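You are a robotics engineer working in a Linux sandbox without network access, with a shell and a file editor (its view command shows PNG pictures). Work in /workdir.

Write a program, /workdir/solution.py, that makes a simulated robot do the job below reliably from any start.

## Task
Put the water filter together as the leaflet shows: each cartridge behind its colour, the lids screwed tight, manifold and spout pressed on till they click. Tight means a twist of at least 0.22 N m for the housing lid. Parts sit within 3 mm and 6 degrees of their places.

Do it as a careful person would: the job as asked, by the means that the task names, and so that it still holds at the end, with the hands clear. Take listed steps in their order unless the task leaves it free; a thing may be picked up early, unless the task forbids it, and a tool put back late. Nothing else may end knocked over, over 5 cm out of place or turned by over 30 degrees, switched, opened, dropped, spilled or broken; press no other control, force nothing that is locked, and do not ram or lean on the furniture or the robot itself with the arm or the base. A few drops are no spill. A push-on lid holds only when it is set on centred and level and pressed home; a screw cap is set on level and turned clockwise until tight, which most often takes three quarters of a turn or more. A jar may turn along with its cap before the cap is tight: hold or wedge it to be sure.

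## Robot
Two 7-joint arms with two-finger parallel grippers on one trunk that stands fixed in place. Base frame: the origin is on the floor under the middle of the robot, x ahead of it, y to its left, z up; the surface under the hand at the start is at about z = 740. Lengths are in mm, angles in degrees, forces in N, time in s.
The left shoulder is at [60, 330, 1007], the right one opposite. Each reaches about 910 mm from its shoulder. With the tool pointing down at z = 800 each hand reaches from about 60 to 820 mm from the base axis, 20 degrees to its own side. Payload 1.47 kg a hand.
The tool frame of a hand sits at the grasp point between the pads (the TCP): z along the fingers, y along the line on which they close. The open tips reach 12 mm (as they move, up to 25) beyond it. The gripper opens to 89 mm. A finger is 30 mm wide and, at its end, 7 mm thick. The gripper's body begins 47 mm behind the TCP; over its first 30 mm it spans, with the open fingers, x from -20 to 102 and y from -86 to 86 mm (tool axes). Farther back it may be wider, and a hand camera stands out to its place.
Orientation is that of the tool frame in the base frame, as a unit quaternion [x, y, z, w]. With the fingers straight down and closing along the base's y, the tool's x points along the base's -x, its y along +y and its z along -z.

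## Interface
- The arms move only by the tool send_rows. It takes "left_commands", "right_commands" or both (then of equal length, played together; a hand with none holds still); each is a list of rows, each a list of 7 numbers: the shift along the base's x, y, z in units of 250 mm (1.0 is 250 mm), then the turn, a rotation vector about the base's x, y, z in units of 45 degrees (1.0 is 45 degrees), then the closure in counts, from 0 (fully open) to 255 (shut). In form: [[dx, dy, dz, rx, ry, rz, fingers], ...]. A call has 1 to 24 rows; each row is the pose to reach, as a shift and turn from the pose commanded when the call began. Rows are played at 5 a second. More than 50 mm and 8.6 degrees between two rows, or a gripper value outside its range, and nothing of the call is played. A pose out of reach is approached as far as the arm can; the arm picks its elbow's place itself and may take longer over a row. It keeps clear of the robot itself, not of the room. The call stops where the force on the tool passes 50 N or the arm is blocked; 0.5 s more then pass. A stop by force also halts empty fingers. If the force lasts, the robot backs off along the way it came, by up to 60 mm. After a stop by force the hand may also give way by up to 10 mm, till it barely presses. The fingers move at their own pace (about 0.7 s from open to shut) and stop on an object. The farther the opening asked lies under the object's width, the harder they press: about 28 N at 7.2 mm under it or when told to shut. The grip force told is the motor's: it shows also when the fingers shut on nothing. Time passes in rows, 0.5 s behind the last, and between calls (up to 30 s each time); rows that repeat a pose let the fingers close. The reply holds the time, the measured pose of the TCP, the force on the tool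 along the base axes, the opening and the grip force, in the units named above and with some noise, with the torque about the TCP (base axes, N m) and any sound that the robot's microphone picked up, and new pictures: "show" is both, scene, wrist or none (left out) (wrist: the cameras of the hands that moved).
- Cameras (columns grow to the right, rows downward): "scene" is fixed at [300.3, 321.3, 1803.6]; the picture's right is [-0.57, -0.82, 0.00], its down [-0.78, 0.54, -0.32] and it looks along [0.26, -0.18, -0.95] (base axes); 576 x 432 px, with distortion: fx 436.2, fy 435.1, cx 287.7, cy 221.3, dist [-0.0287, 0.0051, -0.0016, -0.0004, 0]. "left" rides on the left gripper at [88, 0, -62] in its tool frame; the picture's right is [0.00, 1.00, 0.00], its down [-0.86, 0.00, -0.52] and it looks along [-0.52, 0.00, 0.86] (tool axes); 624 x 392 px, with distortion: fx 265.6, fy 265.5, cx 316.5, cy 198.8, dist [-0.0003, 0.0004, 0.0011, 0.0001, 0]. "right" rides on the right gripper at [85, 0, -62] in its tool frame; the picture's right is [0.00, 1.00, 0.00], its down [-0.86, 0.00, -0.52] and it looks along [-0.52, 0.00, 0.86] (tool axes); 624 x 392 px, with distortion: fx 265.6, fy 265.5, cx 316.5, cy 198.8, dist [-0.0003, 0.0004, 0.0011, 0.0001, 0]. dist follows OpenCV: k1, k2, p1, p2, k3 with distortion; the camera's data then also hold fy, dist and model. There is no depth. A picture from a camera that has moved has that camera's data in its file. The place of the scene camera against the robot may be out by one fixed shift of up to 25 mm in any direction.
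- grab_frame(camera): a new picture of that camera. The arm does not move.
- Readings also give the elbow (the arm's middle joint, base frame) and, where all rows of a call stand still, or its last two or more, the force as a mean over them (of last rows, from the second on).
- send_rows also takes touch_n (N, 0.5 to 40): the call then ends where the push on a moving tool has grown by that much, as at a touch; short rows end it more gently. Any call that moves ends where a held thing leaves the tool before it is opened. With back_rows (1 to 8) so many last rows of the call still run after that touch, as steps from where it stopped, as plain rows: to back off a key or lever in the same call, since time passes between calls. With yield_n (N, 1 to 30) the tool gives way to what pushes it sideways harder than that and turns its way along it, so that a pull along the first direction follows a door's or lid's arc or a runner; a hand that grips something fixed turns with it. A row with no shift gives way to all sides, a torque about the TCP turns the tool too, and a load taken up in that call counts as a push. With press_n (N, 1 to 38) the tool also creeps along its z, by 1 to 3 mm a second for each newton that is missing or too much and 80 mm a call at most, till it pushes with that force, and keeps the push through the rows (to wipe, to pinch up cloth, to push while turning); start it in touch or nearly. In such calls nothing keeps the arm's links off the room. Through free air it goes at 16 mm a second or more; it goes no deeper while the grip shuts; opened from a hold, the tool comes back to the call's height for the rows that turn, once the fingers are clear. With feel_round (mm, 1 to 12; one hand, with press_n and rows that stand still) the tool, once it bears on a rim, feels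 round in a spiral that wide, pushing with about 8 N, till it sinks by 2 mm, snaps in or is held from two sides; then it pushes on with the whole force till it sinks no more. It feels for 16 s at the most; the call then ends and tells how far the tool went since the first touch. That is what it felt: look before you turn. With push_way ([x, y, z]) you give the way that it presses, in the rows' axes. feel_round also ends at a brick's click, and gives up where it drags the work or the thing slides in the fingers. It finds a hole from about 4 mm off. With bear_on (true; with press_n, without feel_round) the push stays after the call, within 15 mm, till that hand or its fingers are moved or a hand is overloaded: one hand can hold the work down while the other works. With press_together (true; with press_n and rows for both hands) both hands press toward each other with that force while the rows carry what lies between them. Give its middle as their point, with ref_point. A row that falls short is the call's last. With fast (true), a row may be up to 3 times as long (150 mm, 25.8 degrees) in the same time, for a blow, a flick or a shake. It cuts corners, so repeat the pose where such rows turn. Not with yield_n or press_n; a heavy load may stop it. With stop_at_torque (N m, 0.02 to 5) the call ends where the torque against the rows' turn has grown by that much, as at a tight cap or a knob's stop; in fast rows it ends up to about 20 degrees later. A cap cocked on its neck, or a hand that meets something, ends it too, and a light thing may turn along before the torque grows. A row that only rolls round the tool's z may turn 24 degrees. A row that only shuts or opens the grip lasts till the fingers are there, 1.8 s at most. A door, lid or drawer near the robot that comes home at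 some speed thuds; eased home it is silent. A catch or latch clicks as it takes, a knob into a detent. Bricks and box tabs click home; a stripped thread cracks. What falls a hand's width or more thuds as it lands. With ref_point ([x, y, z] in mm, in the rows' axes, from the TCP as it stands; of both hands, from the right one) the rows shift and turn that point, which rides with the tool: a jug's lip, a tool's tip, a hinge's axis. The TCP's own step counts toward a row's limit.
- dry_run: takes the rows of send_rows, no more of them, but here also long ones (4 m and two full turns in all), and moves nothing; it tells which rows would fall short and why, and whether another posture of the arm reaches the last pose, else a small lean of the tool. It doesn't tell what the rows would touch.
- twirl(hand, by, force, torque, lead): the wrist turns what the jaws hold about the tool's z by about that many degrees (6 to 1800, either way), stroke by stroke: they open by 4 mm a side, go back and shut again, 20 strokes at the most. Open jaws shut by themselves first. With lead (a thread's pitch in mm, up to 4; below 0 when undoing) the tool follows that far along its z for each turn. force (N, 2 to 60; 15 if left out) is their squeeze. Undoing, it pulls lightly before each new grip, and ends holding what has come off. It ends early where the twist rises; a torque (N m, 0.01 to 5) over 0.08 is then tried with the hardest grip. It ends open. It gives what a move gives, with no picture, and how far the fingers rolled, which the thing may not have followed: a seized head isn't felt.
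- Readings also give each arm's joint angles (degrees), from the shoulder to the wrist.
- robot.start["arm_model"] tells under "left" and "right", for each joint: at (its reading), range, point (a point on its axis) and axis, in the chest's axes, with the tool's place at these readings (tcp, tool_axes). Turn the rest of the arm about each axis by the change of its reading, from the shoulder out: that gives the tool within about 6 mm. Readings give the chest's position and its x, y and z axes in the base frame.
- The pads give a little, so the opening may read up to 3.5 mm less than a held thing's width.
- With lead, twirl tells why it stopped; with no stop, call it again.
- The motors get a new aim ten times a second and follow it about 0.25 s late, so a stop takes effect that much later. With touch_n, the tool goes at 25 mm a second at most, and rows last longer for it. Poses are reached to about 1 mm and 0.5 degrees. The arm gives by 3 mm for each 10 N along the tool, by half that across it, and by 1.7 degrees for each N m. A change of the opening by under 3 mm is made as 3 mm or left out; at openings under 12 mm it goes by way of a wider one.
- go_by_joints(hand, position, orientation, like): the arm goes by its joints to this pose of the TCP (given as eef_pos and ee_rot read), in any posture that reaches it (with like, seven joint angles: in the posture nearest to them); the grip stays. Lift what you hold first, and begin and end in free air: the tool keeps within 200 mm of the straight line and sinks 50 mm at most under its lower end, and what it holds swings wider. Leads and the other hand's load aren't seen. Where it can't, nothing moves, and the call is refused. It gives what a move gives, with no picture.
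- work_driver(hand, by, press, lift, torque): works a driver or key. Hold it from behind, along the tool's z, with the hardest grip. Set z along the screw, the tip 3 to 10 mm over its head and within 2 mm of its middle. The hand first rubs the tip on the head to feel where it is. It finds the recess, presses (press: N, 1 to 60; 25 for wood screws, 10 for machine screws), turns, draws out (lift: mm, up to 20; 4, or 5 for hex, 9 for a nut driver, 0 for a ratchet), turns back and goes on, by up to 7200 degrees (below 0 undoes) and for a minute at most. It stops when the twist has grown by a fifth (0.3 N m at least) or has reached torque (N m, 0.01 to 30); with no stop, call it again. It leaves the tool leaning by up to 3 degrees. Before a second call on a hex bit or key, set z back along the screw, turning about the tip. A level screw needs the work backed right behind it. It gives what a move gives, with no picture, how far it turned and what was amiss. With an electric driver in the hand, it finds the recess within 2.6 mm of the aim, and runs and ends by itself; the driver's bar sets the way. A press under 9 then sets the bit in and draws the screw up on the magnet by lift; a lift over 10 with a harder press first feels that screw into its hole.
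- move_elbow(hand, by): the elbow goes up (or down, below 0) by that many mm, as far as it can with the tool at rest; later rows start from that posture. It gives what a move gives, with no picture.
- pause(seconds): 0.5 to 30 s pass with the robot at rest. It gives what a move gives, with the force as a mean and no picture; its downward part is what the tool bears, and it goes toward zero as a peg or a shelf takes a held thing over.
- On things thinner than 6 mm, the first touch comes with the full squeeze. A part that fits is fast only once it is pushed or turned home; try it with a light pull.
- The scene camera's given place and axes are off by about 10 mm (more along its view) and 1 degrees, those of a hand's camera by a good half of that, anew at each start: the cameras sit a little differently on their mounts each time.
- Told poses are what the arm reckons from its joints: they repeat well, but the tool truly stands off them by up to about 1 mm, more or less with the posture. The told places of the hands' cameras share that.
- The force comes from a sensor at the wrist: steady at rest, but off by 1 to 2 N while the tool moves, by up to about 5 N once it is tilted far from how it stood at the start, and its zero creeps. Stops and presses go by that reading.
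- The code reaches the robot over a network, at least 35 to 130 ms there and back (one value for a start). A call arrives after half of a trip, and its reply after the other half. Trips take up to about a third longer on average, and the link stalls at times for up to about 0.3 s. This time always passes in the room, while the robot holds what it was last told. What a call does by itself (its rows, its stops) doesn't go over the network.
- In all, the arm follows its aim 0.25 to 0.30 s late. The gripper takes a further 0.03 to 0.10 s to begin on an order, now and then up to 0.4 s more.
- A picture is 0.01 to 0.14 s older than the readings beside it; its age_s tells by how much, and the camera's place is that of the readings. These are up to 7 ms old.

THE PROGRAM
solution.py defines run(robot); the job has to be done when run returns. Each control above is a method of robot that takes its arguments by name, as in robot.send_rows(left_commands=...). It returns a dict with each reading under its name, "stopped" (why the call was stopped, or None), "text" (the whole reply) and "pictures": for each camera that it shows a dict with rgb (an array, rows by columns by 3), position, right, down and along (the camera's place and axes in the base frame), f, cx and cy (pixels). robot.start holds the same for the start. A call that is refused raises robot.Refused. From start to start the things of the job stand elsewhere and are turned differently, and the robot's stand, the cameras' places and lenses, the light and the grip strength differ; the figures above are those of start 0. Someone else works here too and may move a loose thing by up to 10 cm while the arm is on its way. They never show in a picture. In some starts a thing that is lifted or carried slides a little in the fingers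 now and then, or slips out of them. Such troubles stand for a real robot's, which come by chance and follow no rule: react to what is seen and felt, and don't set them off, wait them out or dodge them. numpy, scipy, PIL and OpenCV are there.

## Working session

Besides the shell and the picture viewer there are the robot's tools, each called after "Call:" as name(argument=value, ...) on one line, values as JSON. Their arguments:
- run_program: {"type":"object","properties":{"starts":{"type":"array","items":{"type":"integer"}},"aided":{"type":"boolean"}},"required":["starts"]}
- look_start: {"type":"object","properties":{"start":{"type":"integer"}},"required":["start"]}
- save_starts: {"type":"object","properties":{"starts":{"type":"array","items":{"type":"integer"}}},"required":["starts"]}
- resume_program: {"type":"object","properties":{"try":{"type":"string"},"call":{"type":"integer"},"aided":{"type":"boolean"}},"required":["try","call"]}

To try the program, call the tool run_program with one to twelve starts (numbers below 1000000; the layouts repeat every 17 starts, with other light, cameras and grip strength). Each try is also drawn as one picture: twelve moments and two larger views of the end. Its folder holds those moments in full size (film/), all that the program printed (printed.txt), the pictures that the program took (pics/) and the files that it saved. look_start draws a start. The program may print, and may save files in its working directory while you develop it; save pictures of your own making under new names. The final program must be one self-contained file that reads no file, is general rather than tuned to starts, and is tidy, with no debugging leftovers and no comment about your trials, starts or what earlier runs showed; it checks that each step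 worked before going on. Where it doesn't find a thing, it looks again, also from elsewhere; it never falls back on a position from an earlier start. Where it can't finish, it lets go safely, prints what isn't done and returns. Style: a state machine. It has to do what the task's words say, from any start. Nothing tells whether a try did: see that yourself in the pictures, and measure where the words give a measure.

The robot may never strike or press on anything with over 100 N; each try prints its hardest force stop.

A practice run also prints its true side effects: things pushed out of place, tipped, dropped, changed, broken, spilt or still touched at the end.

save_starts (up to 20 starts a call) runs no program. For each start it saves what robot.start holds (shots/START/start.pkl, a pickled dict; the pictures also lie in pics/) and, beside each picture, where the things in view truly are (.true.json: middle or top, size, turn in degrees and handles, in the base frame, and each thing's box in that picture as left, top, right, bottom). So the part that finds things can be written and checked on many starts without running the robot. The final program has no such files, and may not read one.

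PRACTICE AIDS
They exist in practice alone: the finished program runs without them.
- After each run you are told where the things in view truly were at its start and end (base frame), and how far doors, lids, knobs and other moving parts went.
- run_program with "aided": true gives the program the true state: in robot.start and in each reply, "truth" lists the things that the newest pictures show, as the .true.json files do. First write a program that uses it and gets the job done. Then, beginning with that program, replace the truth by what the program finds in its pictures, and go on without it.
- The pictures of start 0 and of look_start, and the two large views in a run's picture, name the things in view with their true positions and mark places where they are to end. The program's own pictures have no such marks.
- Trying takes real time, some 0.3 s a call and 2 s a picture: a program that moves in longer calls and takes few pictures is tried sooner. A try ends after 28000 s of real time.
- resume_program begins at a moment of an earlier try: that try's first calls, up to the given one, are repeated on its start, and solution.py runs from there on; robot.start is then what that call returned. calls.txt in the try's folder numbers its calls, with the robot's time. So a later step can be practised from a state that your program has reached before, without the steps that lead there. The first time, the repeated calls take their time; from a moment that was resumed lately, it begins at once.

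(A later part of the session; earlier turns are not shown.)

```bash
cd /workdir && cat src/d_parts.py
```

```text
from src.c_base import *  # dev


# ---------------------------------------------------------------------------------------------
# The loose things
# ---------------------------------------------------------------------------------------------

TRAY_FLOOR, TRAY_RIM = TABLE + 6, TABLE + 16
MOST_LEAN = 56


def spots(*outlines):
    return np.vstack(outlines)[:, :3]


def resting(tip, height, axis=Y):
    """A way to rest: tipped about a level axis, with the origin at a height."""
    return Pose(Z * height, turn(axis * tip))


def end_for_end(length):
    return Pose(), Pose(Z * length, turn(X * 180))


def side_gaps(blocks, points):
    """The level distance of each point from each block."""
    x, y, yaw, half_length, half_width, radius, _ = np.transpose(blocks)
    dx, dy = points[:, :1] - x, points[:, 1:2] - y
    c, s = np.cos(np.radians(yaw)), np.sin(np.radians(yaw))
    return np.hypot(np.maximum(np.abs(dx * c + dy * s) - half_length, 0),
                    np.maximum(np.abs(dy * c - dx * s) - half_width, 0)) - radius


def ground(blocks, points, margin=0.0):
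    """The height of whatever lies under each point."""
    return np.where(side_gaps(blocks, points) <= margin, np.array(blocks)[:, 6], TABLE).max(1)


def agreement(views, colour, points):
    """For each row of points, how far those of them that are in sight show a colour."""
    if colour.startswith('not '):
        return 1 - agreement(views, colour[4:], points)
    sight, shown = 0, 0
    for view in views:
        at = view.project(points)
        clear = view.sample(view.clear, at)
        sight, shown = sight + clear.sum(1), shown + (clear * view.sample(view.maps[colour], at)).sum(1)
    return shown / np.maximum(sight, 0.6 * points.shape[1])


def right_way_up(pose, views, colour, height, mirrored, least_rise):
    """Whether a colour shows at a height on a thing's axis rather than at the like point of its other end."""
    votes = 0
    for view, (z, way) in itertools.product(views, ((height, 1), (mirrored, -1))):
        at = view.project(pose @ [Z * z])
        if way * unit(pose.inverse() @ view.camera.p - Z * z)[2] > least_rise and view.sample(view.clear, at)[0] > 0.5:
            votes += way * (view.sample(view.maps[colour], at)[0] - 0.4)
    return votes >= 0


class Thing:
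    """What a thing looks like.

    rests: the ways in which it may lie. probes: the colours that points of it show, the first
    point being its anchor. spread: how far a fit may move it from where a search put it.
    twins: the poses, in its own frame, in which its outline is much the same.
    """
    grid_step, yaw_step = 3.0, 30
    signal = 'vivid'
    spread = (4, 4, 4, 0, 0, 0)
    reaches = (5, 3, 2, 1.5)
    good_fit = 0.5
    most_guesses, most_alike = 8, 12
    centre = np.zeros(3)
    twins = (Pose(),)

    def gap(self, a, b):
        return norm(a @ self.centre - b @ self.centre)

    def differ(self, a, b):
        return norm((a.p - b.p)[:2]) > 15

    def search(self, views, area):
        """Poses in an area at which the colours fit this thing, the likeliest first."""
        grid = area(self.grid_step)
        (key, anchor), *probes = self.probes
        hits = []
        for rest in self.rests:
            rest = rest + (rest @ anchor[0]) * [-1, -1, 0]
            first = agreement(views, key, grid[:, None] + rest @ anchor)
            for yaw in range(0, 360, self.yaw_step):
                pose = Pose(R=turn(Z * yaw)) @ rest
                places, score = grid[first > 0.45], first[first > 0.45] ** 0.3
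                for colour, points in probes:
                    if len(places):
                        score = score * agreement(views, colour, places[:, None] + pose @ points)
                        places, score = places[score > 0.35], score[score > 0.35]
                hits += [(score[k], pose + places[k]) for k in np.argsort(-score)[:100]]
        best, crowd = [], collections.Counter()
        for _, pose in sorted(hits, key=lambda hit: -hit[0]):
            cell = tuple((pose @ self.centre)[:2] // 60)
            if crowd[cell] < self.most_alike and all(self.differ(pose, other) for other in best):
                best.append(pose)
                crowd[cell] += 1
            if len(best) == self.most_guesses:
                break
        return best

    def refine(self, pose, views, spread=None):
        return refine(pose, spread or self.spread, self.outline, views, reaches=self.reaches, signal=self.signal)

    def is_genuine(self, pose, views):
        return all(agreement(views, colour, (pose @ points)[None])[0] > 0.5 for colour, points in self.probes)

    def locate(self, views, guesses):
        """The guesses that are borne out, fitted, the best first."""
        fits = sorted((self.refine(pose, views) for pose in guesses), key=lambda fitted: -fitted[1])
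        found = []
        for pose in [pose @ twin for pose, quality in fits if quality > self.good_fit for twin in self.twins]:
            if all(self.gap(pose, other) > 30 for other in found) and self.is_genuine(pose, views):
                found.append(pose)
        return found


class Tray(Thing):
    rests = (resting(0, TABLE),)
    grid_step, yaw_step = 7.0, 4
    signal = 'tealness'
    spread = (5, 5, 0, 0, 0, 2)
    good_fit = 0.4

    def __init__(self):
        def square(half):
            edge = spots(line([-105, half, 10], [105, half, 10], 6))
            return np.vstack([edge @ turn(Z * angle) for angle in range(0, 360, 90)])
        self.probes = (('teal', [(-40, -40, 6)]), ('teal', square(124)), ('not teal', square(147)),
                       *(('not teal', side) for side in np.split(square(175), 4)))

    def outline(self, eye):
        parts = []
        for angle in range(0, 360, 90):
            out, along = heading(angle), heading(angle + 90)
            middle = out * 133.5 if eye @ out > 135 else out * 135.2 + Z * 15.5
            parts.append(line(middle - 120 * along, middle + 120 * along, 16))
        return np.vstack(parts)


class Leaflet(Thing):
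    """Its origin is on the line of its foot, from where it leans back along y."""
    rests = (resting(0, TABLE),)
    yaw_step = 1
    spread = (4, 4, 0, 0, 0, 1)
    good_fit = 0.35
    foot = line(-170 * X, 170 * X, 40)
    probes = (('white', [(0, 2, 6)]), ('white', foot[:, :3] + (0, 2, 6)), ('not white', foot[:, :3] - 8 * Y))

    def outline(self, eye):
        return self.foot

    @staticmethod
    def centred(pose, views):
        """Slides a pose along the foot till the white of the paper stops at both its ends."""
        shifts = np.arange(-120, 121, 2)[:, None, None] * X
        score = 0
        for view, side, gap in itertools.product(views, (1, -1), (3, 7, 11)):
            end = spots(line([210 * side, 4, 10], [210 * side, 29, 80])) + shifts
            inner, outer = (view.project(pose @ (end + way * gap * side * X)) for way in (-1, 1))
            step = view.sample(view.maps['white'], inner) - view.sample(view.maps['white'], outer)
            score += (step * view.sample(view.clear, inner) * view.sample(view.clear, outer)).sum(1)
        return pose @ Pose(shifts[score.argmax(), 0])


class Fallen(Thing):
    """How a part looks when it lies on its side or leans on something."""
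    grid_step, yaw_step = 5.0, 12
    spread = (5, 5, 5, 6, 6, 6)
    reaches = (10, 6, 4, 2, 1.5)
    most_guesses = 150

    def __init__(self, part, attitudes, probes, **traits):
        self.outline, self.signal, self.centre, self.probes = part.fallen_outline, part.signal, part.centre, probes
        vars(self).update(traits)
        self.rests = [Pose(Z * (TABLE + rise - (part.skin @ R.T)[:, 2].min()), R)
                      for R in attitudes for rise in (0, 10, 30)]

    def differ(self, a, b):
        return np.abs(a.p - b.p).max() > 12 or a.R[:, 2] @ b.R[:, 2] < 0.92


class Part(Thing):
    """A part of the filter: how it is gripped and where it belongs.

    bulk: balls (x, y, z, radius) that fill it. round: whether any turn about its axis will do.
    looks: how many close pictures it takes to place it.
    Gripping. width: its width in the fingers, which come at it opened to `gape`, at one of the
    `spins` and `leans`, with `clearance` from its neighbours, and reach down to `tips_at`. waists:
    the heights at which it is gripped when it lies. lift: how far it is raised straight up.
    Carrying. slack: how it may shift in the fingers. lowest_grip: a hold below this height won't
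    do to set it on. topples: the tilt from which it falls over when it is put down.
    Placing. lookout: from where, off its place, that place is measured. seat: its height above the
    table when it is set on, to within `drop`, which it comes to from `entry`. home: its height
    when it is fast. mark: a probe that shows there.
    """
    spins = range(0, 360, 15)
    leans = (0, 8, -8, 16, -16, 24, -24, 32, -32)
    round, looks = True, 1
    waists, topples, lowest_grip = (), 30, -math.inf
    drop, clearance = 2.1, 1.5
    lookout = (0, 0, 0)
    slack = (1.5, 1, 1, 0, 0, 0)

    def skin(self):
        """Points all over it."""
        ways = np.vstack([np.eye(3), -np.eye(3), box_corners([-1] * 3, [1] * 3) / math.sqrt(3)])
        return (self.bulk[:, None, :3] + self.bulk[:, None, 3:] * ways).reshape(-1, 3)

    @property
    def centre(self):
        return self.bulk[:, :3].mean(0)

    @property
    def height(self):
        return self.skin[:, 2].max()

    def aspect(self, pose):
        """What it looks like in a pose."""
        return self.fallen if pose.tilt > 5 else self

    def fallen_aspects(self):
        return [self.fallen]

    def grips(self, pose, arm, blocks):
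        """Tool poses that grip it, each with a cost."""
        return self.side_grips(pose, blocks) if pose.tilt > 40 else self.top_grips(pose)

    def side_grips(self, pose, blocks):
        """Grips across the waist of a part that lies, leaning as far toward its top as need be to stand it up."""
        axis = pose.R[:, 2]
        for waist, lean, side in itertools.product(self.waists, range(-MOST_LEAN, MOST_LEAN + 1, 8), (1, -1)):
            cost = 0.5 * abs(lean) + abs(waist - self.waists[0])
            waist = pose @ (Z * waist)
            across = side * unit(np.cross(Z, axis))
            up = turn(across * lean) @ Z
            tool = Pose(waist + up * (tip_length(self.width) - 8), np.c_[np.cross(up, across), across, -up])
            yield from self.off_the_ground(tool, cost + 0.6 * norm(swing(up, axis)), blocks, waist[2] - 5)

    def off_the_ground(self, tool, cost, blocks, limit):
        """A grip raised till the finger tips are free, provided that they still reach below a limit."""
        tips = tool @ np.vstack(gripper_pieces(self.gape)[0:4:3])
        rise = max(0, np.max(ground(blocks, tips, 2) + 1.5 - tips[:, 2]))
        if tips[:, 2].min() + rise < limit:
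            yield tool + Z * rise, cost + rise

    def top_grips(self, pose):
        pad = tip_length(self.width) - 8
        for spin, lean in itertools.product(self.spins, self.leans):
            R = turn(Z * spin) @ turn(Y * lean) @ DOWN
            angle = math.radians(abs(lean))
            middle = Z * (self.tips_at + 8 * math.cos(angle) + 15 * math.sin(angle))
            yield pose @ Pose(middle - pad * R[:, 2], R), abs(lean)

    def handles(self, pose, way):
        """Points on which to set a finger tip to draw it along a way."""
        tops = pose @ self.bulk[:, :3] + self.bulk[:, 3:] * unit(Z - 0.5 * way)
        return tops[::1 + len(tops) // 5]

    def is_gripped(self, opening):
        return abs(opening - self.width) < 3.5

    def centred(self, held):
        """Where it is in the tool once the fingers have drawn it between them."""
        return Pose(held.p * [1, 0, 1], turn(swing(held.R[:, 2], unit(held.R[:, 2] * [1, 0, 1]))) @ held.R)

    def landings(self, home):
        """Poses in which it may be found once it has been set on."""
        return [home, home + Z * (self.seat - self.home)]

    def held_outline(self, eye):
        return self.outline(eye)

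    def seated_outline(self, eye):
        return self.outline(eye)

    def fallen_outline(self, eye):
        return self.outline(eye)


class Cartridge(Part):
    rests = (resting(0, TABLE + 3),)
    bulk = np.array([(0, 0, z, 18.5) for z in (18.5, 40, 60, 81.5)])
    good_fit = 0.7
    width, gape, tips_at, lift = 36.4, 50, 70, 120
    waists, topples, lowest_grip = (84, 55, 30, 12), 12, 75
    entry, seat, home, drop = NECK_TOP, 45.0, 30.0, 10

    def __init__(self, colour):
        self.name, self.colour = f'{colour} cartridge', colour
        self.probes = (('hole', [(0, 0, 100)]), ('white', spots(circle(Z * 100, 12, 8))), (colour, self.side(0)))
        self.mark = self.probes[0]
        self.fallen = Fallen(self, [turn(Y * tip) for tip in range(20, 131, 10)],
                             ((colour, [(-18, 0, 50)]), (colour, self.side(180)),
                              ('not ' + colour, [(0, y, z) for y in (-30, 30) for z in (20, 50, 80)]),
                              ('white', [(-18, 0, 4), (-18, 0, 96)])),
                             is_genuine=self.is_genuine, good_fit=0.62, twins=end_for_end(100))

    @staticmethod
    def side(facing):
        return spots(*(circle(Z * z, 18, 3, facing, 45) for z in (30, 52, 75)))

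    def is_genuine(self, pose, views):
        """Tells the colours apart by the body beside its own cap, and the top from the foot by its hole."""
        shades = []
        for view in views:
            facing = bearing(pose.inverse() @ view.camera.p)
            cap, body = (view.project(pose @ points) for points in
                         (spots(circle(Z * 96, 18, 5, facing, 40)), self.side(facing)))
            if view.sample(view.clear, cap).min() > 0.5 and view.sample(view.clear, body).mean() > 0.6:
                shades.append(np.median(view.sample(view.rgb, body), 0) / np.median(view.sample(view.rgb, cap), 0))
        if not shades or not right_way_up(pose, views, 'hole', 100, 0, 0.18):
            return False
        red, green, blue = np.median(shades, 0)
        return self.colour == ('orange' if red > 1.5 * blue else 'white' if green > 0.73 else 'black')

    def seated_outline(self, eye):
        return np.vstack([circle(Z * 100, 18, 24, bearing(eye) + 180, 105), circle(Z * 100.7, 4.7, 12)])

    def outline(self, eye):
        return np.vstack([self.seated_outline(eye), flanks(Z * 10, 17.85, 75, eye)])

    def held_outline(self, eye):
        facing = bearing(eye)
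        return np.vstack([circle(Z * 100.7, 4.7, 12), circle(Z * 100, 18, 10, facing + 180, 50),
                          circle(Z * 92.2, 18, 10, facing, 50), circle(Z * 8, 17.5, 14, facing, 50),
                          flanks(Z * 12, 17.85, 65, eye, 12)])

    def fallen_outline(self, eye):
        hole = [circle(Z * 100.7, 4.7, 12)] if eye[2] > 130 else []
        seams = [circle(Z * z, 18, 6, bearing(eye), 50) for z in (8, 92.2)]
        return np.vstack([cylinder(17.9, 100, eye), *hole, *seams])


class Ring(Part):
    name = 'sealing ring'
    radius = 26.1
    rests = (resting(0, TABLE + 2.5), resting(0, TRAY_FLOOR + 2.5), resting(-10, TABLE + 13),
             resting(-22, TABLE + 13), resting(-22, TABLE + 18), resting(-32, TABLE + 15))
    wall = spots(circle([0, 0, 0], radius, 24))
    probes = (('red', [(radius, 0, 0)]), ('red', wall[::2]))
    mark = probes[1]
    yaw_step = 15
    section = box_corners([-2.2, -2.2], [2.2, 2.2])
    signal = 'redness'
    spread = (4, 4, 4, 8, 8, 0)
    good_fit = 0.6
    bulk = np.c_[wall, np.full(len(wall), 2.5)]
    width, gape, lift, looks = 8.6, 21, 30, 2
    slack = (1, 1, 0.7, 8, 8, 2)
    entry, seat, home = 132.5, 132.5, FLANGE_TOP + 1.5

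    def __init__(self):
        self.fallen = Fallen(self, [turn(Y * -tip) for tip in range(0, 91, 15)], self.probes)

    def aspect(self, pose):
        return self

    def outline(self, eye, count=32, spread=180.0):
        """Both borders of its wall, whose section is square."""
        wall = circle([0, 0, 0], self.radius, count, bearing(eye), spread)
        points, along = wall[:, :3], wall[:, 3:]
        corners = self.section[:, :1] * points[:, None] / self.radius + self.section[:, 1:] * Z
        right = np.cross(along, eye - points)
        corner = corners[np.arange(count), np.einsum('ijk,ik->ij', corners, right).argmax(1)]
        return np.vstack([np.c_[points + corner, along], np.c_[points - corner, -along]])

    def seated_outline(self, eye):
        return self.outline(eye, 20, 95)

    def grips(self, pose, arm, blocks):
        """One finger inside the ring and one outside, since a grip round it only squashes it."""
        normal, half = pose.R[:, 2], self.gape / 2
        inward = heading(arm.azimuth(pose.p) + 180)
        ups = [normal] + [unit(Z + inward * slope) for slope in (0.07, 0.15, 0.3, 0.45, 0.65, 0.9, 1.2)]
        ups += [unit(normal + Z), Z] if pose.tilt > 5 else []
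        sole = list(itertools.product(np.linspace(-15, 15, 7), np.linspace(-half - 7, half + 7, 9), [0]))
        wall = pose @ spots(circle([0, 0, 0], self.radius, 120))
        for spin, up, aside in itertools.product(self.spins, ups, (0, 5, -5, 10, -10)):
            along = pose.R @ heading(spin + 90)
            across = unit(np.cross(up, along))
            twisted = abs(90 - norm(swing(across, normal)))
            if twisted > 22:
                continue
            R = np.c_[np.cross(up, across), across, -up]
            tips = Pose(pose @ (24 * heading(spin)) + aside * R[:, 0] - 4.5 * up, R)
            points = tips @ sole
            tips += up * max(0, np.max(ground(blocks, points, 2) - points[:, 2]) / up[2])
            x, y, _ = np.abs(tips.inverse() @ wall).T
            cover = np.clip(2.2 + (wall - tips.p) @ up, 0, 4.4) / 4.4
            gripped = cover * ((x < 15) & (y < half)) / 23
            trodden = cover[(x < 18.5) & (y > half - 3.2) & (y < half + 10.5)].sum()
            if gripped.sum() > 0.08 and trodden < 0.2:
                off_middle = abs(np.average((wall - pose.p) @ along, weights=gripped))
                cost = 40 * (1 - gripped.sum()) + twisted + norm(swing(up, normal)) + 0.3 * off_middle
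                for half_turn in (0, 180):
                    yield tips @ Pose(Z * -tip_length(self.gape), turn(Z * half_turn)), cost

    def handles(self, pose, way):
        return [pose.p + way * step for step in (0, 8, 14)] if pose.tilt < 40 else super().handles(pose, way)

    def is_gripped(self, opening):
        return 2.5 < opening < 12

    def centred(self, held):
        return held + Y * (np.sign(held.p[1]) * 23.5 - held.p[1])

    def landings(self, home):
        hanging = [Pose(home.p + Z * 10, turn(21 * heading(angle))) for angle in range(0, 360, 45)]
        return [home, home + Z * 17, *hanging]


class Lid(Part):
    name = 'lid'
    rests = (resting(0, TRAY_FLOOR),)
    probes = (('white', [(0, 0, 49)]), ('blue', spots(circle(Z * 38, 21, 10, 0, 110))),
              ('blue', spots(circle(Z * 8, 27, 5, 0, 50))))
    mark = probes[1]
    good_fit = 0.62
    bulk = np.array([(0, 0, 26, 28)])
    width, gape, tips_at, lift = 56.1, 72, 8, 62
    waists, topples = (23,), 47
    entry, seat, home = NECK_TOP, 107.8, 100.0

    def __init__(self):
        shell = spots(circle(Z * 6, 23, 6), circle(Z * 32, 23, 6))
        self.fallen = Fallen(self, [turn(Y * tip) for tip in range(15, 166, 15)],
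                             (('blue', [(0, 0, 19)]), ('blue', shell)), most_alike=60, twins=end_for_end(38),
                             is_genuine=lambda pose, views: right_way_up(pose, views, 'white', 48, -10, -0.2))

    def fallen_outline(self, eye):
        nipple = [flanks(Z * 43, 5, 8, eye, 4)] if eye[2] > 0 else []
        return np.vstack([cylinder(28, 38, eye), *nipple])

    def outline(self, eye):
        facing = bearing(eye)
        return np.vstack([circle([0, 0, 0], 28.1, 14, facing, 60), circle(Z * 38, 27.5, 32),
                          flanks(Z * 5, 28, 27, eye, 4), flanks(Z * 43, 5, 6, eye, 3),
                          circle(Z * 39.5, 5, 5, facing, 60), circle(Z * 53, 4.3, 5, facing + 180, 60)])


class Manifold(Part):
    """A bar along x with four sockets under it and one on top."""
    name = 'manifold'
    rests = (resting(0, TRAY_FLOOR),)
    probes = (('bluish', [(-14, 0, 28)]), ('bluish', [(-66.5, 0, 28)]), ('bluish', [(38.5, 0, 28)]),
              ('white', [(x, y, 28) for x in (-100, -46, 6, 60, 80) for y in (-6, 0, 6)]),
              ('hole', [(115, 0, 41.5)]))
    mark = probes[3]
    yaw_step = 2
    spread = (4, 4, 4, 0, 0, 2)
    bulk = np.array([(x, 0, 16, 14) for x in range(-115, 116, 23)] + [(115, 0, 31, 11)])
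    centre = 21 * Z
    sockets, waists = (-30, 55, -115, 115), (12, -72, 85)
    spins, round = (0, 180), False
    width, gape, tips_at, lift = 24.1, 33, 5, 65
    lookout = (-45, -95, 0)
    entry, seat, home = 153.0, 143.0, 141.0
    drop, clearance = 3, -2.5

    def __init__(self):
        def rolled(*rolls):
            return [turn(Y * tip) @ turn(X * roll) for tip in range(-12, 13, 6) for roll in rolls]

        def overturned(rolls, colour, z):
            between = [(x + gap, 0, z) for x in self.sockets[:2] for gap in (-20, 20)]
            probes = (*((colour, [(x, 0, z)]) for x in self.sockets), ('not ' + colour, between),
                      ('white', np.outer(self.waists, X) + self.centre))
            return Fallen(self, rolled(*rolls), probes, outline=self.overturned_outline, yaw_step=3, good_fit=0.55)

        self.fallen = Fallen(self, rolled(-20, 0, 20), self.probes, yaw_step=3)
        self.overturned = [overturned((-90, 90), 'slate', 4), overturned((165, 180, 195), 'hole', 0)]

    def aspect(self, pose):
        return self.overturned[0] if pose.tilt > 40 else super().aspect(pose)

    def fallen_aspects(self):
        return [self.fallen, *self.overturned]

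    def bar_grips(self, toward, leans=(0,)):
        """Grips between the sockets, in its own frame, on the face of the bar that looks most nearly a given way."""
        face = max((Z, Y, -Z, -Y), key=lambda face: face @ toward)
        for waist, spin, lean in itertools.product(self.waists, (1, -1), leans):
            R = np.c_[spin * X, np.cross(spin * X, face), -face] @ turn(Y * lean)
            yield Pose(self.centre + waist * X - (tip_length(self.width) - 9) * R[:, 2], R), abs(lean) + abs(waist) / 5

    def side_grips(self, pose, blocks):
        for grip, cost in self.bar_grips(pose.R[2], self.leans):
            middle = pose @ (self.centre + grip.p * X)
            yield from self.off_the_ground(pose @ grip, cost, blocks, middle[2] - 2)

    def is_gripped(self, opening):
        return 10 < opening < 28

    def centred(self, held):
        across = max(held.R.T[1:], key=lambda axis: abs(axis[1]))
        R = turn(swing(across, np.sign(across[1]) * Y)) @ held.R
        return Pose((held @ self.centre) * [1, 0, 1] - R @ self.centre, R)

    def outline(self, eye):
        parts = [circle([115, 0, 41.5], 6.3, 12)]
        for side in (1, -1):
            z = 13 if side * eye[1] > 12 else 28
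            parts.append(line([-110, 11.85 * side, z], [100, 11.85 * side, z], 14))
            for x in (-57.8, -5.25, 47.3):
                parts += [line([x - 28, 1.72 * side, 28], [x - 15, 1.72 * side, 28], 3),
                          line([x - 10, 4.7 * side, 28], [x - 4, 1.9 * side, 28], 3),
                          line([x - 11.9, 3 * side, 28], [x - 11.9, 4 * side, 28], 2),
                          line([x - 30, 0.2 * side, 28], [x - 30, 0.6 * side, 28], 2)]
        return np.vstack(parts)

    def overturned_outline(self, eye):
        """The bar's borders between the sockets, and the sockets' mouths."""
        parts = []
        for along in (X, -X):
            edge = self.centre
            for _ in range(2):
                aside = unit(np.cross(eye - edge, along))
                edge = self.centre + np.sign(aside) * [0, 9.35, 4.9] + 2.5 * aside
            parts += [line(edge + (x - 16) * X, edge + (x + 16) * X, 5) for x in self.waists]
        for x, z, outward in [(x, 0.7, -1) for x in self.sockets] + [(115, 41.5, 1)]:
            mouth = np.array([x, 0, z])
            openness = outward * unit(eye - mouth)[2]
            if openness > 0.75:
                parts.append(circle(mouth, 5.4, 10))
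            elif openness > -0.6:
                parts += [flanks(mouth - 2 * outward * Z, 10.55, -5 * outward, eye, 3),
                          circle(mouth, 10.55, 4, bearing(eye - mouth) + 180 * (openness > 0), 50)]
        return np.vstack(parts)


def spout_tube():
    """The middle line of the spout's tube, which bends toward its own x."""
    def bend(x, z, radius, facing):
        return circle([x, z, 0], radius, 5, facing, 45)[:, [0, 2, 1, 3, 5, 4]]
    return np.vstack([line([0, 0, 54], [0, 0, 70], 5), bend(20, 72, 20, 135),
                      line([23, 0, 92], [53, 0, 92], 7), bend(56, 78, 14, 45),
                      line([70, 0, 76], [70, 0, 69], 3)])


class Spout(Part):
    name = 'spout'
    tube = spout_tube()
    holder = Pose([29, 90, 6], turn(Z * 180))
    probes = (('metal', tube[13:14, :3]), ('metal', tube[9:18:2, :3]))
    mark = probes[1]
    spread = (2, 2, 0.3, 1, 1, 3)
    good_fit = 0.33
    bulk = np.vstack([np.c_[tube[::2, :3], np.full(len(tube[::2]), 5.5)], [(0, 0, 9, 9), (0, 0, 35, 10)]])
    spins, leans, round, looks = (0,), (0, 8, -8, 16, -16), False, 2
    lookout = (0, 0, 20)
    width, gape, tips_at, lift = 9.9, 32, 46, 42
    waists, topples = (30, 60), 0
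    entry, seat, home = 183.0, 170.0, 169.0
    drop = 9

    def __init__(self):
        attitudes = [turn(X * (side + tip)) @ turn(Z * roll)
                     for side in (90, -90) for tip in (-16, 0, 16) for roll in (-32, -16, 0, 16, 32)]
        self.fallen = Fallen(self, attitudes,
                             (('metal', [(0, 0, 42)]), ('metal', [(0, 0, z) for z in range(8, 80, 14)]),
                              ('metal', self.tube[7::2, :3]),
                              ('not metal', [(35, 0, 65), (30, 0, 30), (50, 0, 45), (-22, 0, 60)])))

    def is_gripped(self, opening):
        return 6.5 < opening < 21

    def outline(self, eye):
        aside = np.cross(self.tube[:, 3:], eye - self.tube[:, :3])
        aside = np.c_[4.3 * aside / np.linalg.norm(aside, axis=1, keepdims=True), 0 * aside]
        return np.vstack([self.tube + aside, self.tube - aside, circle(Z * 45, 8.5, 16)])

    def fallen_outline(self, eye):
        ends = [circle(Z * z, 8.2, 4, bearing(eye), 70) for z in (13, 45)]
        return np.vstack([self.outline(eye)[:-16], *ends, flanks(Z * 16, 8.2, 26, eye, 8),
                          flanks(Z * 2, 5, 8, eye, 3), circle(Z * 0, 5, 3, bearing(eye), 50)])
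```

```bash
cd /workdir && cat src/a_motion.py src/e_plan.py; cat devrun.py
```

```text
"""Puts the water filter together: cartridges, sealing rings, lids, manifold, spout.

Lengths are in mm, angles in degrees, forces in N. Every part's own frame has its origin in the
middle of its foot and z along its axis.
"""
import collections
import contextlib
import functools
import itertools
import math

import cv2
import numpy as np
from scipy.optimize import least_squares
from scipy.spatial.transform import Rotation

TABLE = 740.0
X, Y, Z = np.eye(3)


class Trouble(Exception):
    """A step did not work."""


# ---------------------------------------------------------------------------------------------
# Geometry
# ---------------------------------------------------------------------------------------------

def norm(v):
    return float(np.linalg.norm(v))


def unit(v):
    return np.asarray(v, float) / max(norm(v), 1e-9)


def turn(vector):
    """Rotation matrix of a rotation vector in degrees."""
    return cv2.Rodrigues(np.radians(np.asarray(vector, float)))[0]


def turn_vector(matrix):
    return Rotation.from_matrix(matrix).as_rotvec(degrees=True)


def swing(a, b):
    """Rotation vector of the shortest turn from direction a to direction b."""
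    axis = np.cross(a, b)
    return unit(axis) * math.degrees(math.atan2(norm(axis), np.dot(a, b)))


def bearing(v):
    return math.degrees(math.atan2(v[1], v[0]))


def heading(angle):
    return np.array([math.cos(math.radians(angle)), math.sin(math.radians(angle)), 0.0])


def wrap(angle):
    return (angle + 180) % 360 - 180


class Pose:
    """A rigid placement; `a @ b` chains two of them, `a @ points` carries points."""

    def __init__(self, p=(0, 0, 0), R=np.eye(3)):
        self.p, self.R = np.array(p, float), R

    def __matmul__(self, other):
        if isinstance(other, Pose):
            return Pose(self @ other.p, self.R @ other.R)
        return np.asarray(other, float) @ self.R.T + self.p

    def __add__(self, shift):
        return Pose(self.p + shift, self.R)

    def inverse(self):
        return Pose(-self.p @ self.R, self.R.T)

    def nudged(self, step):
        """Shifted by step[:3] and turned about its origin by step[3:], in the outer axes."""
        return Pose(self.p + step[:3], turn(step[3:]) @ self.R)

    def at_height(self, z):
        return Pose([self.p[0], self.p[1], z], self.R)

    @property
    def tilt(self):
        return norm(swing(Z, self.R[:, 2]))


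DOWN = np.diag([-1.0, 1.0, -1.0])


def attitude(yaw, lean=(0, 0, 0)):
    """The tool pointing down, turned by yaw and then leaned by a level rotation vector."""
    return turn(lean) @ turn(Z * yaw) @ DOWN


def yaw_and_lean(R):
    lean = swing(Z, -R[:, 2])
    return bearing(turn(-lean) @ -R[:, 0]), lean


# ---------------------------------------------------------------------------------------------
# The robot
# ---------------------------------------------------------------------------------------------

FULLY_OPEN = 88.7
CAMERA = Pose([87, 0, -62], turn(Y * -31.15) @ turn(Z * 90))
TWISTS = (28, 322)


def tip_length(opening):
    """How far the finger tips stand beyond the TCP."""
    return float(np.interp(opening, [0, 5.4, 18.7, 33.3, 47.3, 61.2, 74.8, 88.7],
                           [23.7, 24.3, 24.4, 24.1, 22.7, 20.3, 16.8, 11.6]))


class Arm:
    """One arm with its gripper and its camera.

    Its twist is the tool's yaw as the wrist feels it: counted from the line that leads away from
    the shoulder, in the sense in which the last joint has room.
    """

    def __init__(self, robot, name, readings):
        self.robot, self.name, self.readings = robot, name, readings
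        self.side = 1 if name == 'left' else -1
        self.shoulder = np.array([60.0, 330.0 * self.side, 1007.0])
        self.width = FULLY_OPEN
        self.camera = CAMERA
        self.white = np.full(3, 160, np.float32)
        self.clicked = False

    def read(self, what):
        return self.readings[f'{self.name}_{what}']

    @property
    def pose(self):
        return Pose(self.read('eef_pos'), Rotation.from_quat(self.read('ee_rot')).as_matrix())

    @property
    def opening(self):
        return self.read('opening')

    @property
    def force(self):
        return np.array(self.read('ft_force'), float)

    def azimuth(self, point):
        return bearing(point - self.shoulder)

    def yaw_for(self, twist, point):
        return self.azimuth(point) + self.side * twist

    def twist(self, pose):
        return self.side * (yaw_and_lean(pose.R)[0] - self.azimuth(pose.p)) % 360

    def spare_reach(self, pose):
        """How much farther the wrist could stretch than this pose asks."""
        axis = pose.R[:, 2]
        flange = pose.p - 247 * axis - self.shoulder
        wrist = flange - 76 * unit(flange - axis * np.dot(flange, axis))
        return 648 - norm(wrist)

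    def within_reach(self, pose):
        """The pose, drawn toward the shoulder as far as need be."""
        inward = -heading(self.azimuth(pose.p))
        for _ in range(80):
            if self.spare_reach(pose) >= 0:
                break
            pose = pose + inward * 5
        return pose

    def command(self, control, **options):
        try:
            reply = getattr(self.robot, control)(**options)
        except self.robot.Refused as refusal:
            raise Trouble(f'the robot refused a move ({refusal})') from refusal
        self.readings.update(reply)
        self.clicked |= any(sound in str(reply.get('heard')) for sound in ('snap', 'click'))
        return reply

    def send(self, steps, **options):
        """Plays (shift, turn vector) steps, all counted from the pose last commanded."""
        count = int(np.clip(round((FULLY_OPEN - self.width) / 0.347), 0, 255))
        rows = [[float(x) for x in (*np.divide(shift, 250), *np.divide(angle, 45))] + [count]
                for shift, angle in steps]
        return self.command('send_rows', **{f'{self.name}_commands': rows}, **options)

    def stay(self, rows=1, **options):
        return self.send([(np.zeros(3), np.zeros(3))] * rows, **options)

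    def set_width(self, width):
        self.width = width
        self.stay(2)

    def way_to(self, goal, stride):
        """Poses in a straight line from here to a goal, with the wrist rolling the way it has room."""
        start = self.pose
        (yaw, lean), (_, last_lean) = yaw_and_lean(start.R), yaw_and_lean(goal.R)
        twist = self.twist(start)
        twist += 360 * round((self.read('joint angles')[6] + 165 - twist) / 360)
        last_twist = (self.twist(goal) + 10) % 360 - 10
        roll = self.side * (last_twist - twist) + self.azimuth(goal.p) - self.azimuth(start.p)
        count = math.ceil(max(norm(goal.p - start.p) / stride,
                              math.hypot(roll, norm(last_lean - lean)) / 7.5, 1))
        return [Pose(start.p + (goal.p - start.p) * share,
                     attitude(yaw + roll * share, lean + (last_lean - lean) * share))
                for share in np.arange(count + 1) / count]

    def follow(self, way, **options):
        """Moves through poses, the first being the present one; tells whether nothing stopped it."""
        for first in range(0, len(way) - 1, 22):
            start, *leg = way[first:first + 23]
            steps = [(pose.p - start.p, turn_vector(pose.R @ start.R.T)) for pose in leg]
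            if self.send(steps, **options)['stopped']:
                return False
        return True

    def go(self, goal, stride=40.0, **options):
        return self.follow(self.way_to(goal, stride), **options)

    @property
    def wound(self):
        """Whether the elbow has crept round the arm, which would run the shoulder into its stop."""
        return abs(self.read('joint angles')[2]) > 30

    def unwind(self, goal):
        """Goes to a pose by the joints, in the usual posture."""
        with contextlib.suppress(Trouble):
            self.command('go_by_joints', hand=self.name, position=goal.p.tolist(),
                         orientation=Rotation.from_matrix(goal.R).as_quat().tolist(),
                         like=[-self.azimuth(goal.p), 0, 0, 100, 0, 80, self.twist(goal) - 165])

    def settle(self, goal, point=np.zeros(3)):
        """Moves to a pose until a point that rides with the tool is closely in its place."""
        for _ in range(4):
            self.go(goal)
            if norm(self.pose @ point - goal @ point) < 0.4:
                break

    def lower(self, goal, force, stride=2.0):
        """Feels its way to a pose; gives the distance that was left when it met something."""
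        for _ in range(3):
            before = self.pose.p
            if self.go(goal, stride, touch_n=force) or norm(self.pose.p - before) < 0.7:
                break
        return norm(goal.p - self.pose.p)

    def press(self):
        """Pushes down until something clicks, steering against side forces; then eases off."""
        start, rest = self.pose.p, self.force
        inward = -heading(self.azimuth(start))
        pushed = np.zeros(3)
        for _ in range(24):
            force = self.force - rest
            if self.clicked or norm(force) > 44 or start[2] - self.pose.p[2] > 12:
                break
            step = force * [0.4, 0.4, 0] + 0.43 * inward - 3 * Z
            pushed += step
            if self.send([(step, np.zeros(3))] * 2)['stopped']:
                return
        self.send([(self.pose.p - start - pushed, np.zeros(3))] * 2)
from src.d_parts import *  # dev


# ---------------------------------------------------------------------------------------------
# Keeping clear
# ---------------------------------------------------------------------------------------------
# An obstacle is an upright block with rounded corners: x, y, yaw, half length, half width, radius, top.

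def block(pose, x, y, half_length, half_width, top, radius=0.0):
    return [*(pose @ [x, y, 0])[:2], bearing(pose.R[:, 0]), half_length, half_width, radius, top]


def tray_blocks(tray, rails):
    blocks = [block(tray, 0, 0, 133, 133, TRAY_FLOOR)]
    for side in (133, -133):
        blocks += [block(tray, side, 0, 2, 135, TRAY_RIM), block(tray, 0, side, 135, 2, TRAY_RIM)]
    if rails:
        blocks += [block(tray, 0, y, 114, 2.5, TRAY_FLOOR + 8) for y in (-35, -75)]
    return blocks


def base_blocks(base):
    return ([block(base, 0, -2, 146, 56, TABLE + 34), block(base, RISER_X, AXIS_Y, 0, 0, TABLE + 157, 7)]
            + [block(base, x, AXIS_Y, 0, 0, TABLE + NECK_TOP, 30) for x in SLOTS])


def leaflet_blocks(leaflet):
    return [block(leaflet, 0, 96 + 0.36 * (top - 30), 222, 100, TABLE + top) for top in range(30, 271, 30)]


def part_blocks(part, pose):
    return [[x, y, 0, 0, 0, radius, z + 1.15 * radius]
            for (x, y, z), radius in zip(pose @ part.bulk[:, :3], part.bulk[:, 3])]


def room(blocks, points):
    """How far the points stay beside all blocks that reach up to them."""
    points = points[points[:, 2] < max(block[6] for block in blocks)]
    if not len(points):
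        return 50.0
    if points[:, 2].min() < TABLE - 0.3:
        return 0.0
    high = np.array(blocks)[:, 6] > points[:, 2:] + 0.3
    return float(np.where(high, side_gaps(blocks, points), 50.0).min())


@functools.lru_cache
def gripper_points(opening):
    """Points all over the gripper, in the tool frame."""
    points = []
    for k, piece in enumerate(gripper_pieces(opening)):
        for a, b in itertools.combinations(piece, 2):
            points.append(np.linspace(a, b, 2 + int(norm(a - b) / (4 if k in (0, 3) else 12 if k < 9 else 30))))
    return np.unique(np.vstack(points).round(1), axis=0)


def in_range(arm, tool):
    return arm.spare_reach(tool) >= 0 and TWISTS[0] - 0.5 <= arm.twist(tool) <= TWISTS[1]
# dev wrapper: logs states, saves views with truth
import sys, pickle, time
sys.path.insert(0, '/workdir')
import src.f_job as J, src.b_vision as V
from src.f_job import *
np.set_printoptions(suppress=True, linewidth=200, precision=1)
LOG = open('log.txt', 'w')
def log(*a): print(*a, file=LOG, flush=True)
class Spy:
    def __init__(s, robot): s.r = robot; s.start = robot.start; s.Refused = robot.Refused; s.n = 0; s.truth = None; s.t = 0; s.quiet = 0; s.verbose = False; s.f = 0
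    def __getattr__(s, name):
        f = getattr(s.r, name)
        def g(**kw):
            r = f(**kw); s.n += 1; s.t = r.get('time', s.t)
            if r.get('pictures'): s.truth = r.get('truth')
            if r.get('heard'): log(f'   #{s.n} heard', r['heard'], s.f)
            s.f = (r.get('left_ft_force'), r.get('right_ft_force'))
            if s.verbose and name == 'send_rows':
                h = 'left' if 'left_commands' in kw else 'right'; log('      ', s.n, r[h + '_eef_pos'], r[h + '_ft_force'], r[h + '_opening'], r[h + '_joint angles'], (r['stopped'] or '')[:50])
            if 'feel_round' in kw: log('   felt', {k: v for k, v in r.items() if not k.startswith(('left', 'right', 'chest', 'pict', 'text', 'truth'))})
            if r['stopped'] and 'touch_n' not in kw: log(f'   #{s.n} {name} stopped:', r['stopped'][:110], r.get('fingers rolled', ''))
            for h in ('left', 'right'):
                j = r.get(h + '_joint angles')
                if j is not None and abs(j[2]) > 70 and s.n > s.quiet: s.quiet = s.n + 30; log(f'   #{s.n} posture', h, j)
            if 'out of reach' in r['text'] and name != 'move_elbow': log(f'   #{s.n} short', r['text'][max(0, r['text'].find('out of reach') - 80):][:200].replace('\n', ' '))
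            return r
        return g
def tru(job, p, dz=0):
    T = job.left.robot.truth
    key = {'white cartridge': 'sediment', 'black cartridge': 'carbon', 'orange cartridge': 'mineral', 'lid': 'housing lid'}.get(job.part.name, job.part.name)
    T = [t for t in T or [] if key in t['name']]
    if not T: return ''
    c = p @ {'Cartridge': [0, 0, 50], 'Ring': [0, 0, 0], 'Lid': [0, 0, 26.5], 'Manifold': [0, 0, 21], 'Spout': [33, 0, 49.3]}[type(job.part).__name__]
    t = min(T, key=lambda t: norm(c - t['centre']))
    return f"err {c - t['centre']} tilt {p.tilt:.1f}/{t['tilt']}"
def save(job, n):
    arms = {a.name: (a.camera, a.white, a.width) for a in (job.left, job.right)}
    pickle.dump(dict(arms=arms, arm=job.arm.name, parked=[a.name for a in job.parked], bases={a.name: b for a, b in job.bases.items()}, trays={a.name: b for a, b in job.trays.items()},
        loose={p.name: v for p, v in job.loose.items()}, held=job.held, chosen=job.chosen, done=[s.done for s in job.steps], step=job.steps.index(job.step) if job.step in job.steps else 0, stepid=str(job.step), leaflet=job.leaflet, dones={str(s): s.done for s in job.steps}, now=job.now,
        readings={k: v for k, v in job.left.readings.items() if k.startswith(('left_', 'right_'))}), open(f'j{n:04d}_{job.now}.pk', 'wb'))
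def restore(job, f, readings=False):
    d = pickle.load(open(f, 'rb')); A = {'left': job.left, 'right': job.right}
    for n, (c, w, wd) in d['arms'].items(): A[n].camera, A[n].white, A[n].width = c, w, wd
    job.arm = A[d['arm']]; job.parked = {A[n] for n in d['parked']}; job.bases = {A[n]: b for n, b in d['bases'].items()}; job.trays = {A[n]: b for n, b in d['trays'].items()}
    for p in job.loose: job.loose[p] = d['loose'][p.name]
    job.held, job.chosen = d['held'], d['chosen']
    for s, x in zip(job.steps, d['done']): s.done = x
    job.step = job.steps[d['step']] if d['step'] < len(job.steps) else job.steps[0]; job.leaflet = d.get('leaflet') or (job.bases and job.base @ Pose(195 * Y))
    if 'dones' in d:
        for s in job.steps: s.done = d['dones'].get(str(s), False)
        job.step = ([s for s in job.steps if str(s) == d['stepid']] + [job.step])[0]
    if readings: job.left.readings.update(d['readings'])
    return d['now']
def run(robot, resume=None, state=None, skip=(), stop=None, most=0, verbose=('drag', 'feel_in'), drop=(), goon=False):
    spy = Spy(robot); job = Job(spy); k = [0]
    rng = np.random.default_rng(int(1000 * abs(robot.start['left_eef_pos'][0]) + sum(p['rgb'].sum() for p in robot.start.get('pictures', {}).values())) % 2 ** 31)
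    if drop == 'mix': skip, drop = [((3,4,5,6,7,8,9,10),(0,1,2)), ((3,4,5,6,7,8,9,10),(0,1,2)), ((0,1,2,3,4,5,9,10),(6,7,8)), ((0,1,2,3,4,5),(10,)), ((0,1,2,3,4,5),(10,))][int(rng.integers(5))]
    todrop = [job.steps[i] for i in drop]; follow = Arm.follow
    def dropping(arm, way, **kw):
        if job.now == 'align' and job.held and job.step in todrop and len(way) > 4:
            todrop.remove(job.step); n = int(rng.integers(2, len(way) - 1)); a = max(0, n - 4)
            if a: follow(arm, way[:a + 1])
            st = way[a]; leg = way[a + 1:n + 2]; c = int((FULLY_OPEN - job.part.gape - 8) / 0.347)
            rows = [[*map(float, (q.p - st.p) / 250), *map(float, turn_vector(q.R @ st.R.T) / 45), 255 if i < len(leg) - 2 else c] for i, q in enumerate(leg)]
            arm.command('send_rows', **{arm.name + '_commands': rows + rows[-1:] * 2}); log('   DROPPED at', arm.pose.p, n, len(way))
            arm.set_width(0); return False
        return follow(arm, way, **kw)
    Arm.follow = dropping
    def look(arm):
        pic = arm.stay(show='wrist')['pictures'][arm.name]; v = View(pic, arm); k[0] += 1
        d = dict(pic); d.update(tcp=arm.pose.p, quat=arm.read('ee_rot'), arm=arm.name, opening=arm.opening, truth=spy.truth, camera=arm.camera, white=arm.white, held=job.held, part=job.part.name, state=job.now, base=job.bases.get(arm), x=job.step.x)
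        pickle.dump(d, open(f'v{spy.n:04d}_{job.now}_{job.part.name.split()[0]}.pkl', 'wb')); return v
    J.look = look; J.print = lambda *a: log('   >', *a)
    for name in ('survey', 'find', 'sweep', 'pick', 'align', 'put_down', 'set_on', 'screw', 'press', 'check', 'recover', 'finish', 'level_ring', 'seek', 'drag', 'feel_in', 'regrip', 'lift_off', 'hand_over'):
        if not hasattr(job, name): continue
        def wrap_(f, name=name):
            def g():
                job.now = name; spy.verbose = name in verbose; save(job, spy.n); log(f'#{spy.n} {spy.t:.0f}s {name} [{job.step}]')
                try: nxt = f()
                except Trouble as e: log('   TROUBLE', e, job.arm.name, job.arm.pose.p, job.arm.opening); raise
                a = job.arm
                if name == 'survey': log('  ', {p.name: [q.p.round().tolist() for q in v] for p, v in job.loose.items()}, [t.p for t in job.trays.values()])
                if name == 'find' and job.chosen: log('  ', a.name, job.chosen.p, tru(job, job.chosen))
                if name == 'pick' and job.held: log('   tool', job.shunned[-1].p, 'lean', yaw_and_lean(job.shunned[-1].R)[1], 'twist', round(a.twist(job.shunned[-1])), 'opening', a.opening, 'held', job.held.p)
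                if name in ('set_on', 'feel_in') and job.held: log('   foot', a.pose @ job.held.p - job.step.place(job.base, job.part.seat).p)
                if name == 'seek': log('   loose', [(q.p.round().tolist(), round(q.tilt), tru(job, q)) for q in job.loose[job.part]])
                if name == 'check': log('   q', round(job.quality, 2), 'off', job.chosen.p - job.step.place(job.base, job.part.home).p, tru(job, job.chosen), 'high', round(bearing(-job.chosen.R[:, 2]) - job.grip_side) % 360)
                if name == 'align' and job.held: job.grip_side = bearing(a.pose.p - a.pose @ job.held.p)
                if most and spy.n > most: return job.finish
                if stop and stop(job): return job.finish
                return nxt
            return g
        setattr(job, name, wrap_(getattr(job, name)))
    mh = job.measure_hold
    def measure_hold(view):
        h0 = job.held; r = mh(view); h = job.held
        log('   hold', h.p, 'd', h.p - h0.p, turn_vector(h.R @ h0.R.T), 'before', tru(job, view.tool @ h0), 'after', tru(job, view.tool @ h), round(r,2)); return r
    job.measure_hold = measure_hold
    job.steps = [s for i, s in enumerate(job.steps) if i not in skip]
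    job.now = ''; job.grip_side = 0
    if robot.start.get('time', 0) > 1:
        import glob
        def dist(f):
            r = pickle.load(open(f, 'rb'))['readings']
            return sum(norm(np.subtract(r[k], robot.start[k])) for k in ('left_eef_pos', 'right_eef_pos', 'left_joint angles', 'right_joint angles') if k in robot.start)
        resume = min(sorted(glob.glob(f'/workdir/runs/{resume}*/j*.pk')), key=dist); log('resume', resume, dist(resume))
        now = restore(job, resume); job.lost_at = job.arm.pose.p if now == 'seek' else None; first = [getattr(job, state or now)]; sv = job.survey; job.survey = lambda: (first.pop() if first else sv)()
    job.run()
    while goon and any(not s.done for s in job.steps):
        log('   GAVE UP', job.step); job.steps.remove(job.step); job.lost_at = None; job.survey = job.next_step
        job.step = Step(job.part, job.step.x); job.run()
```

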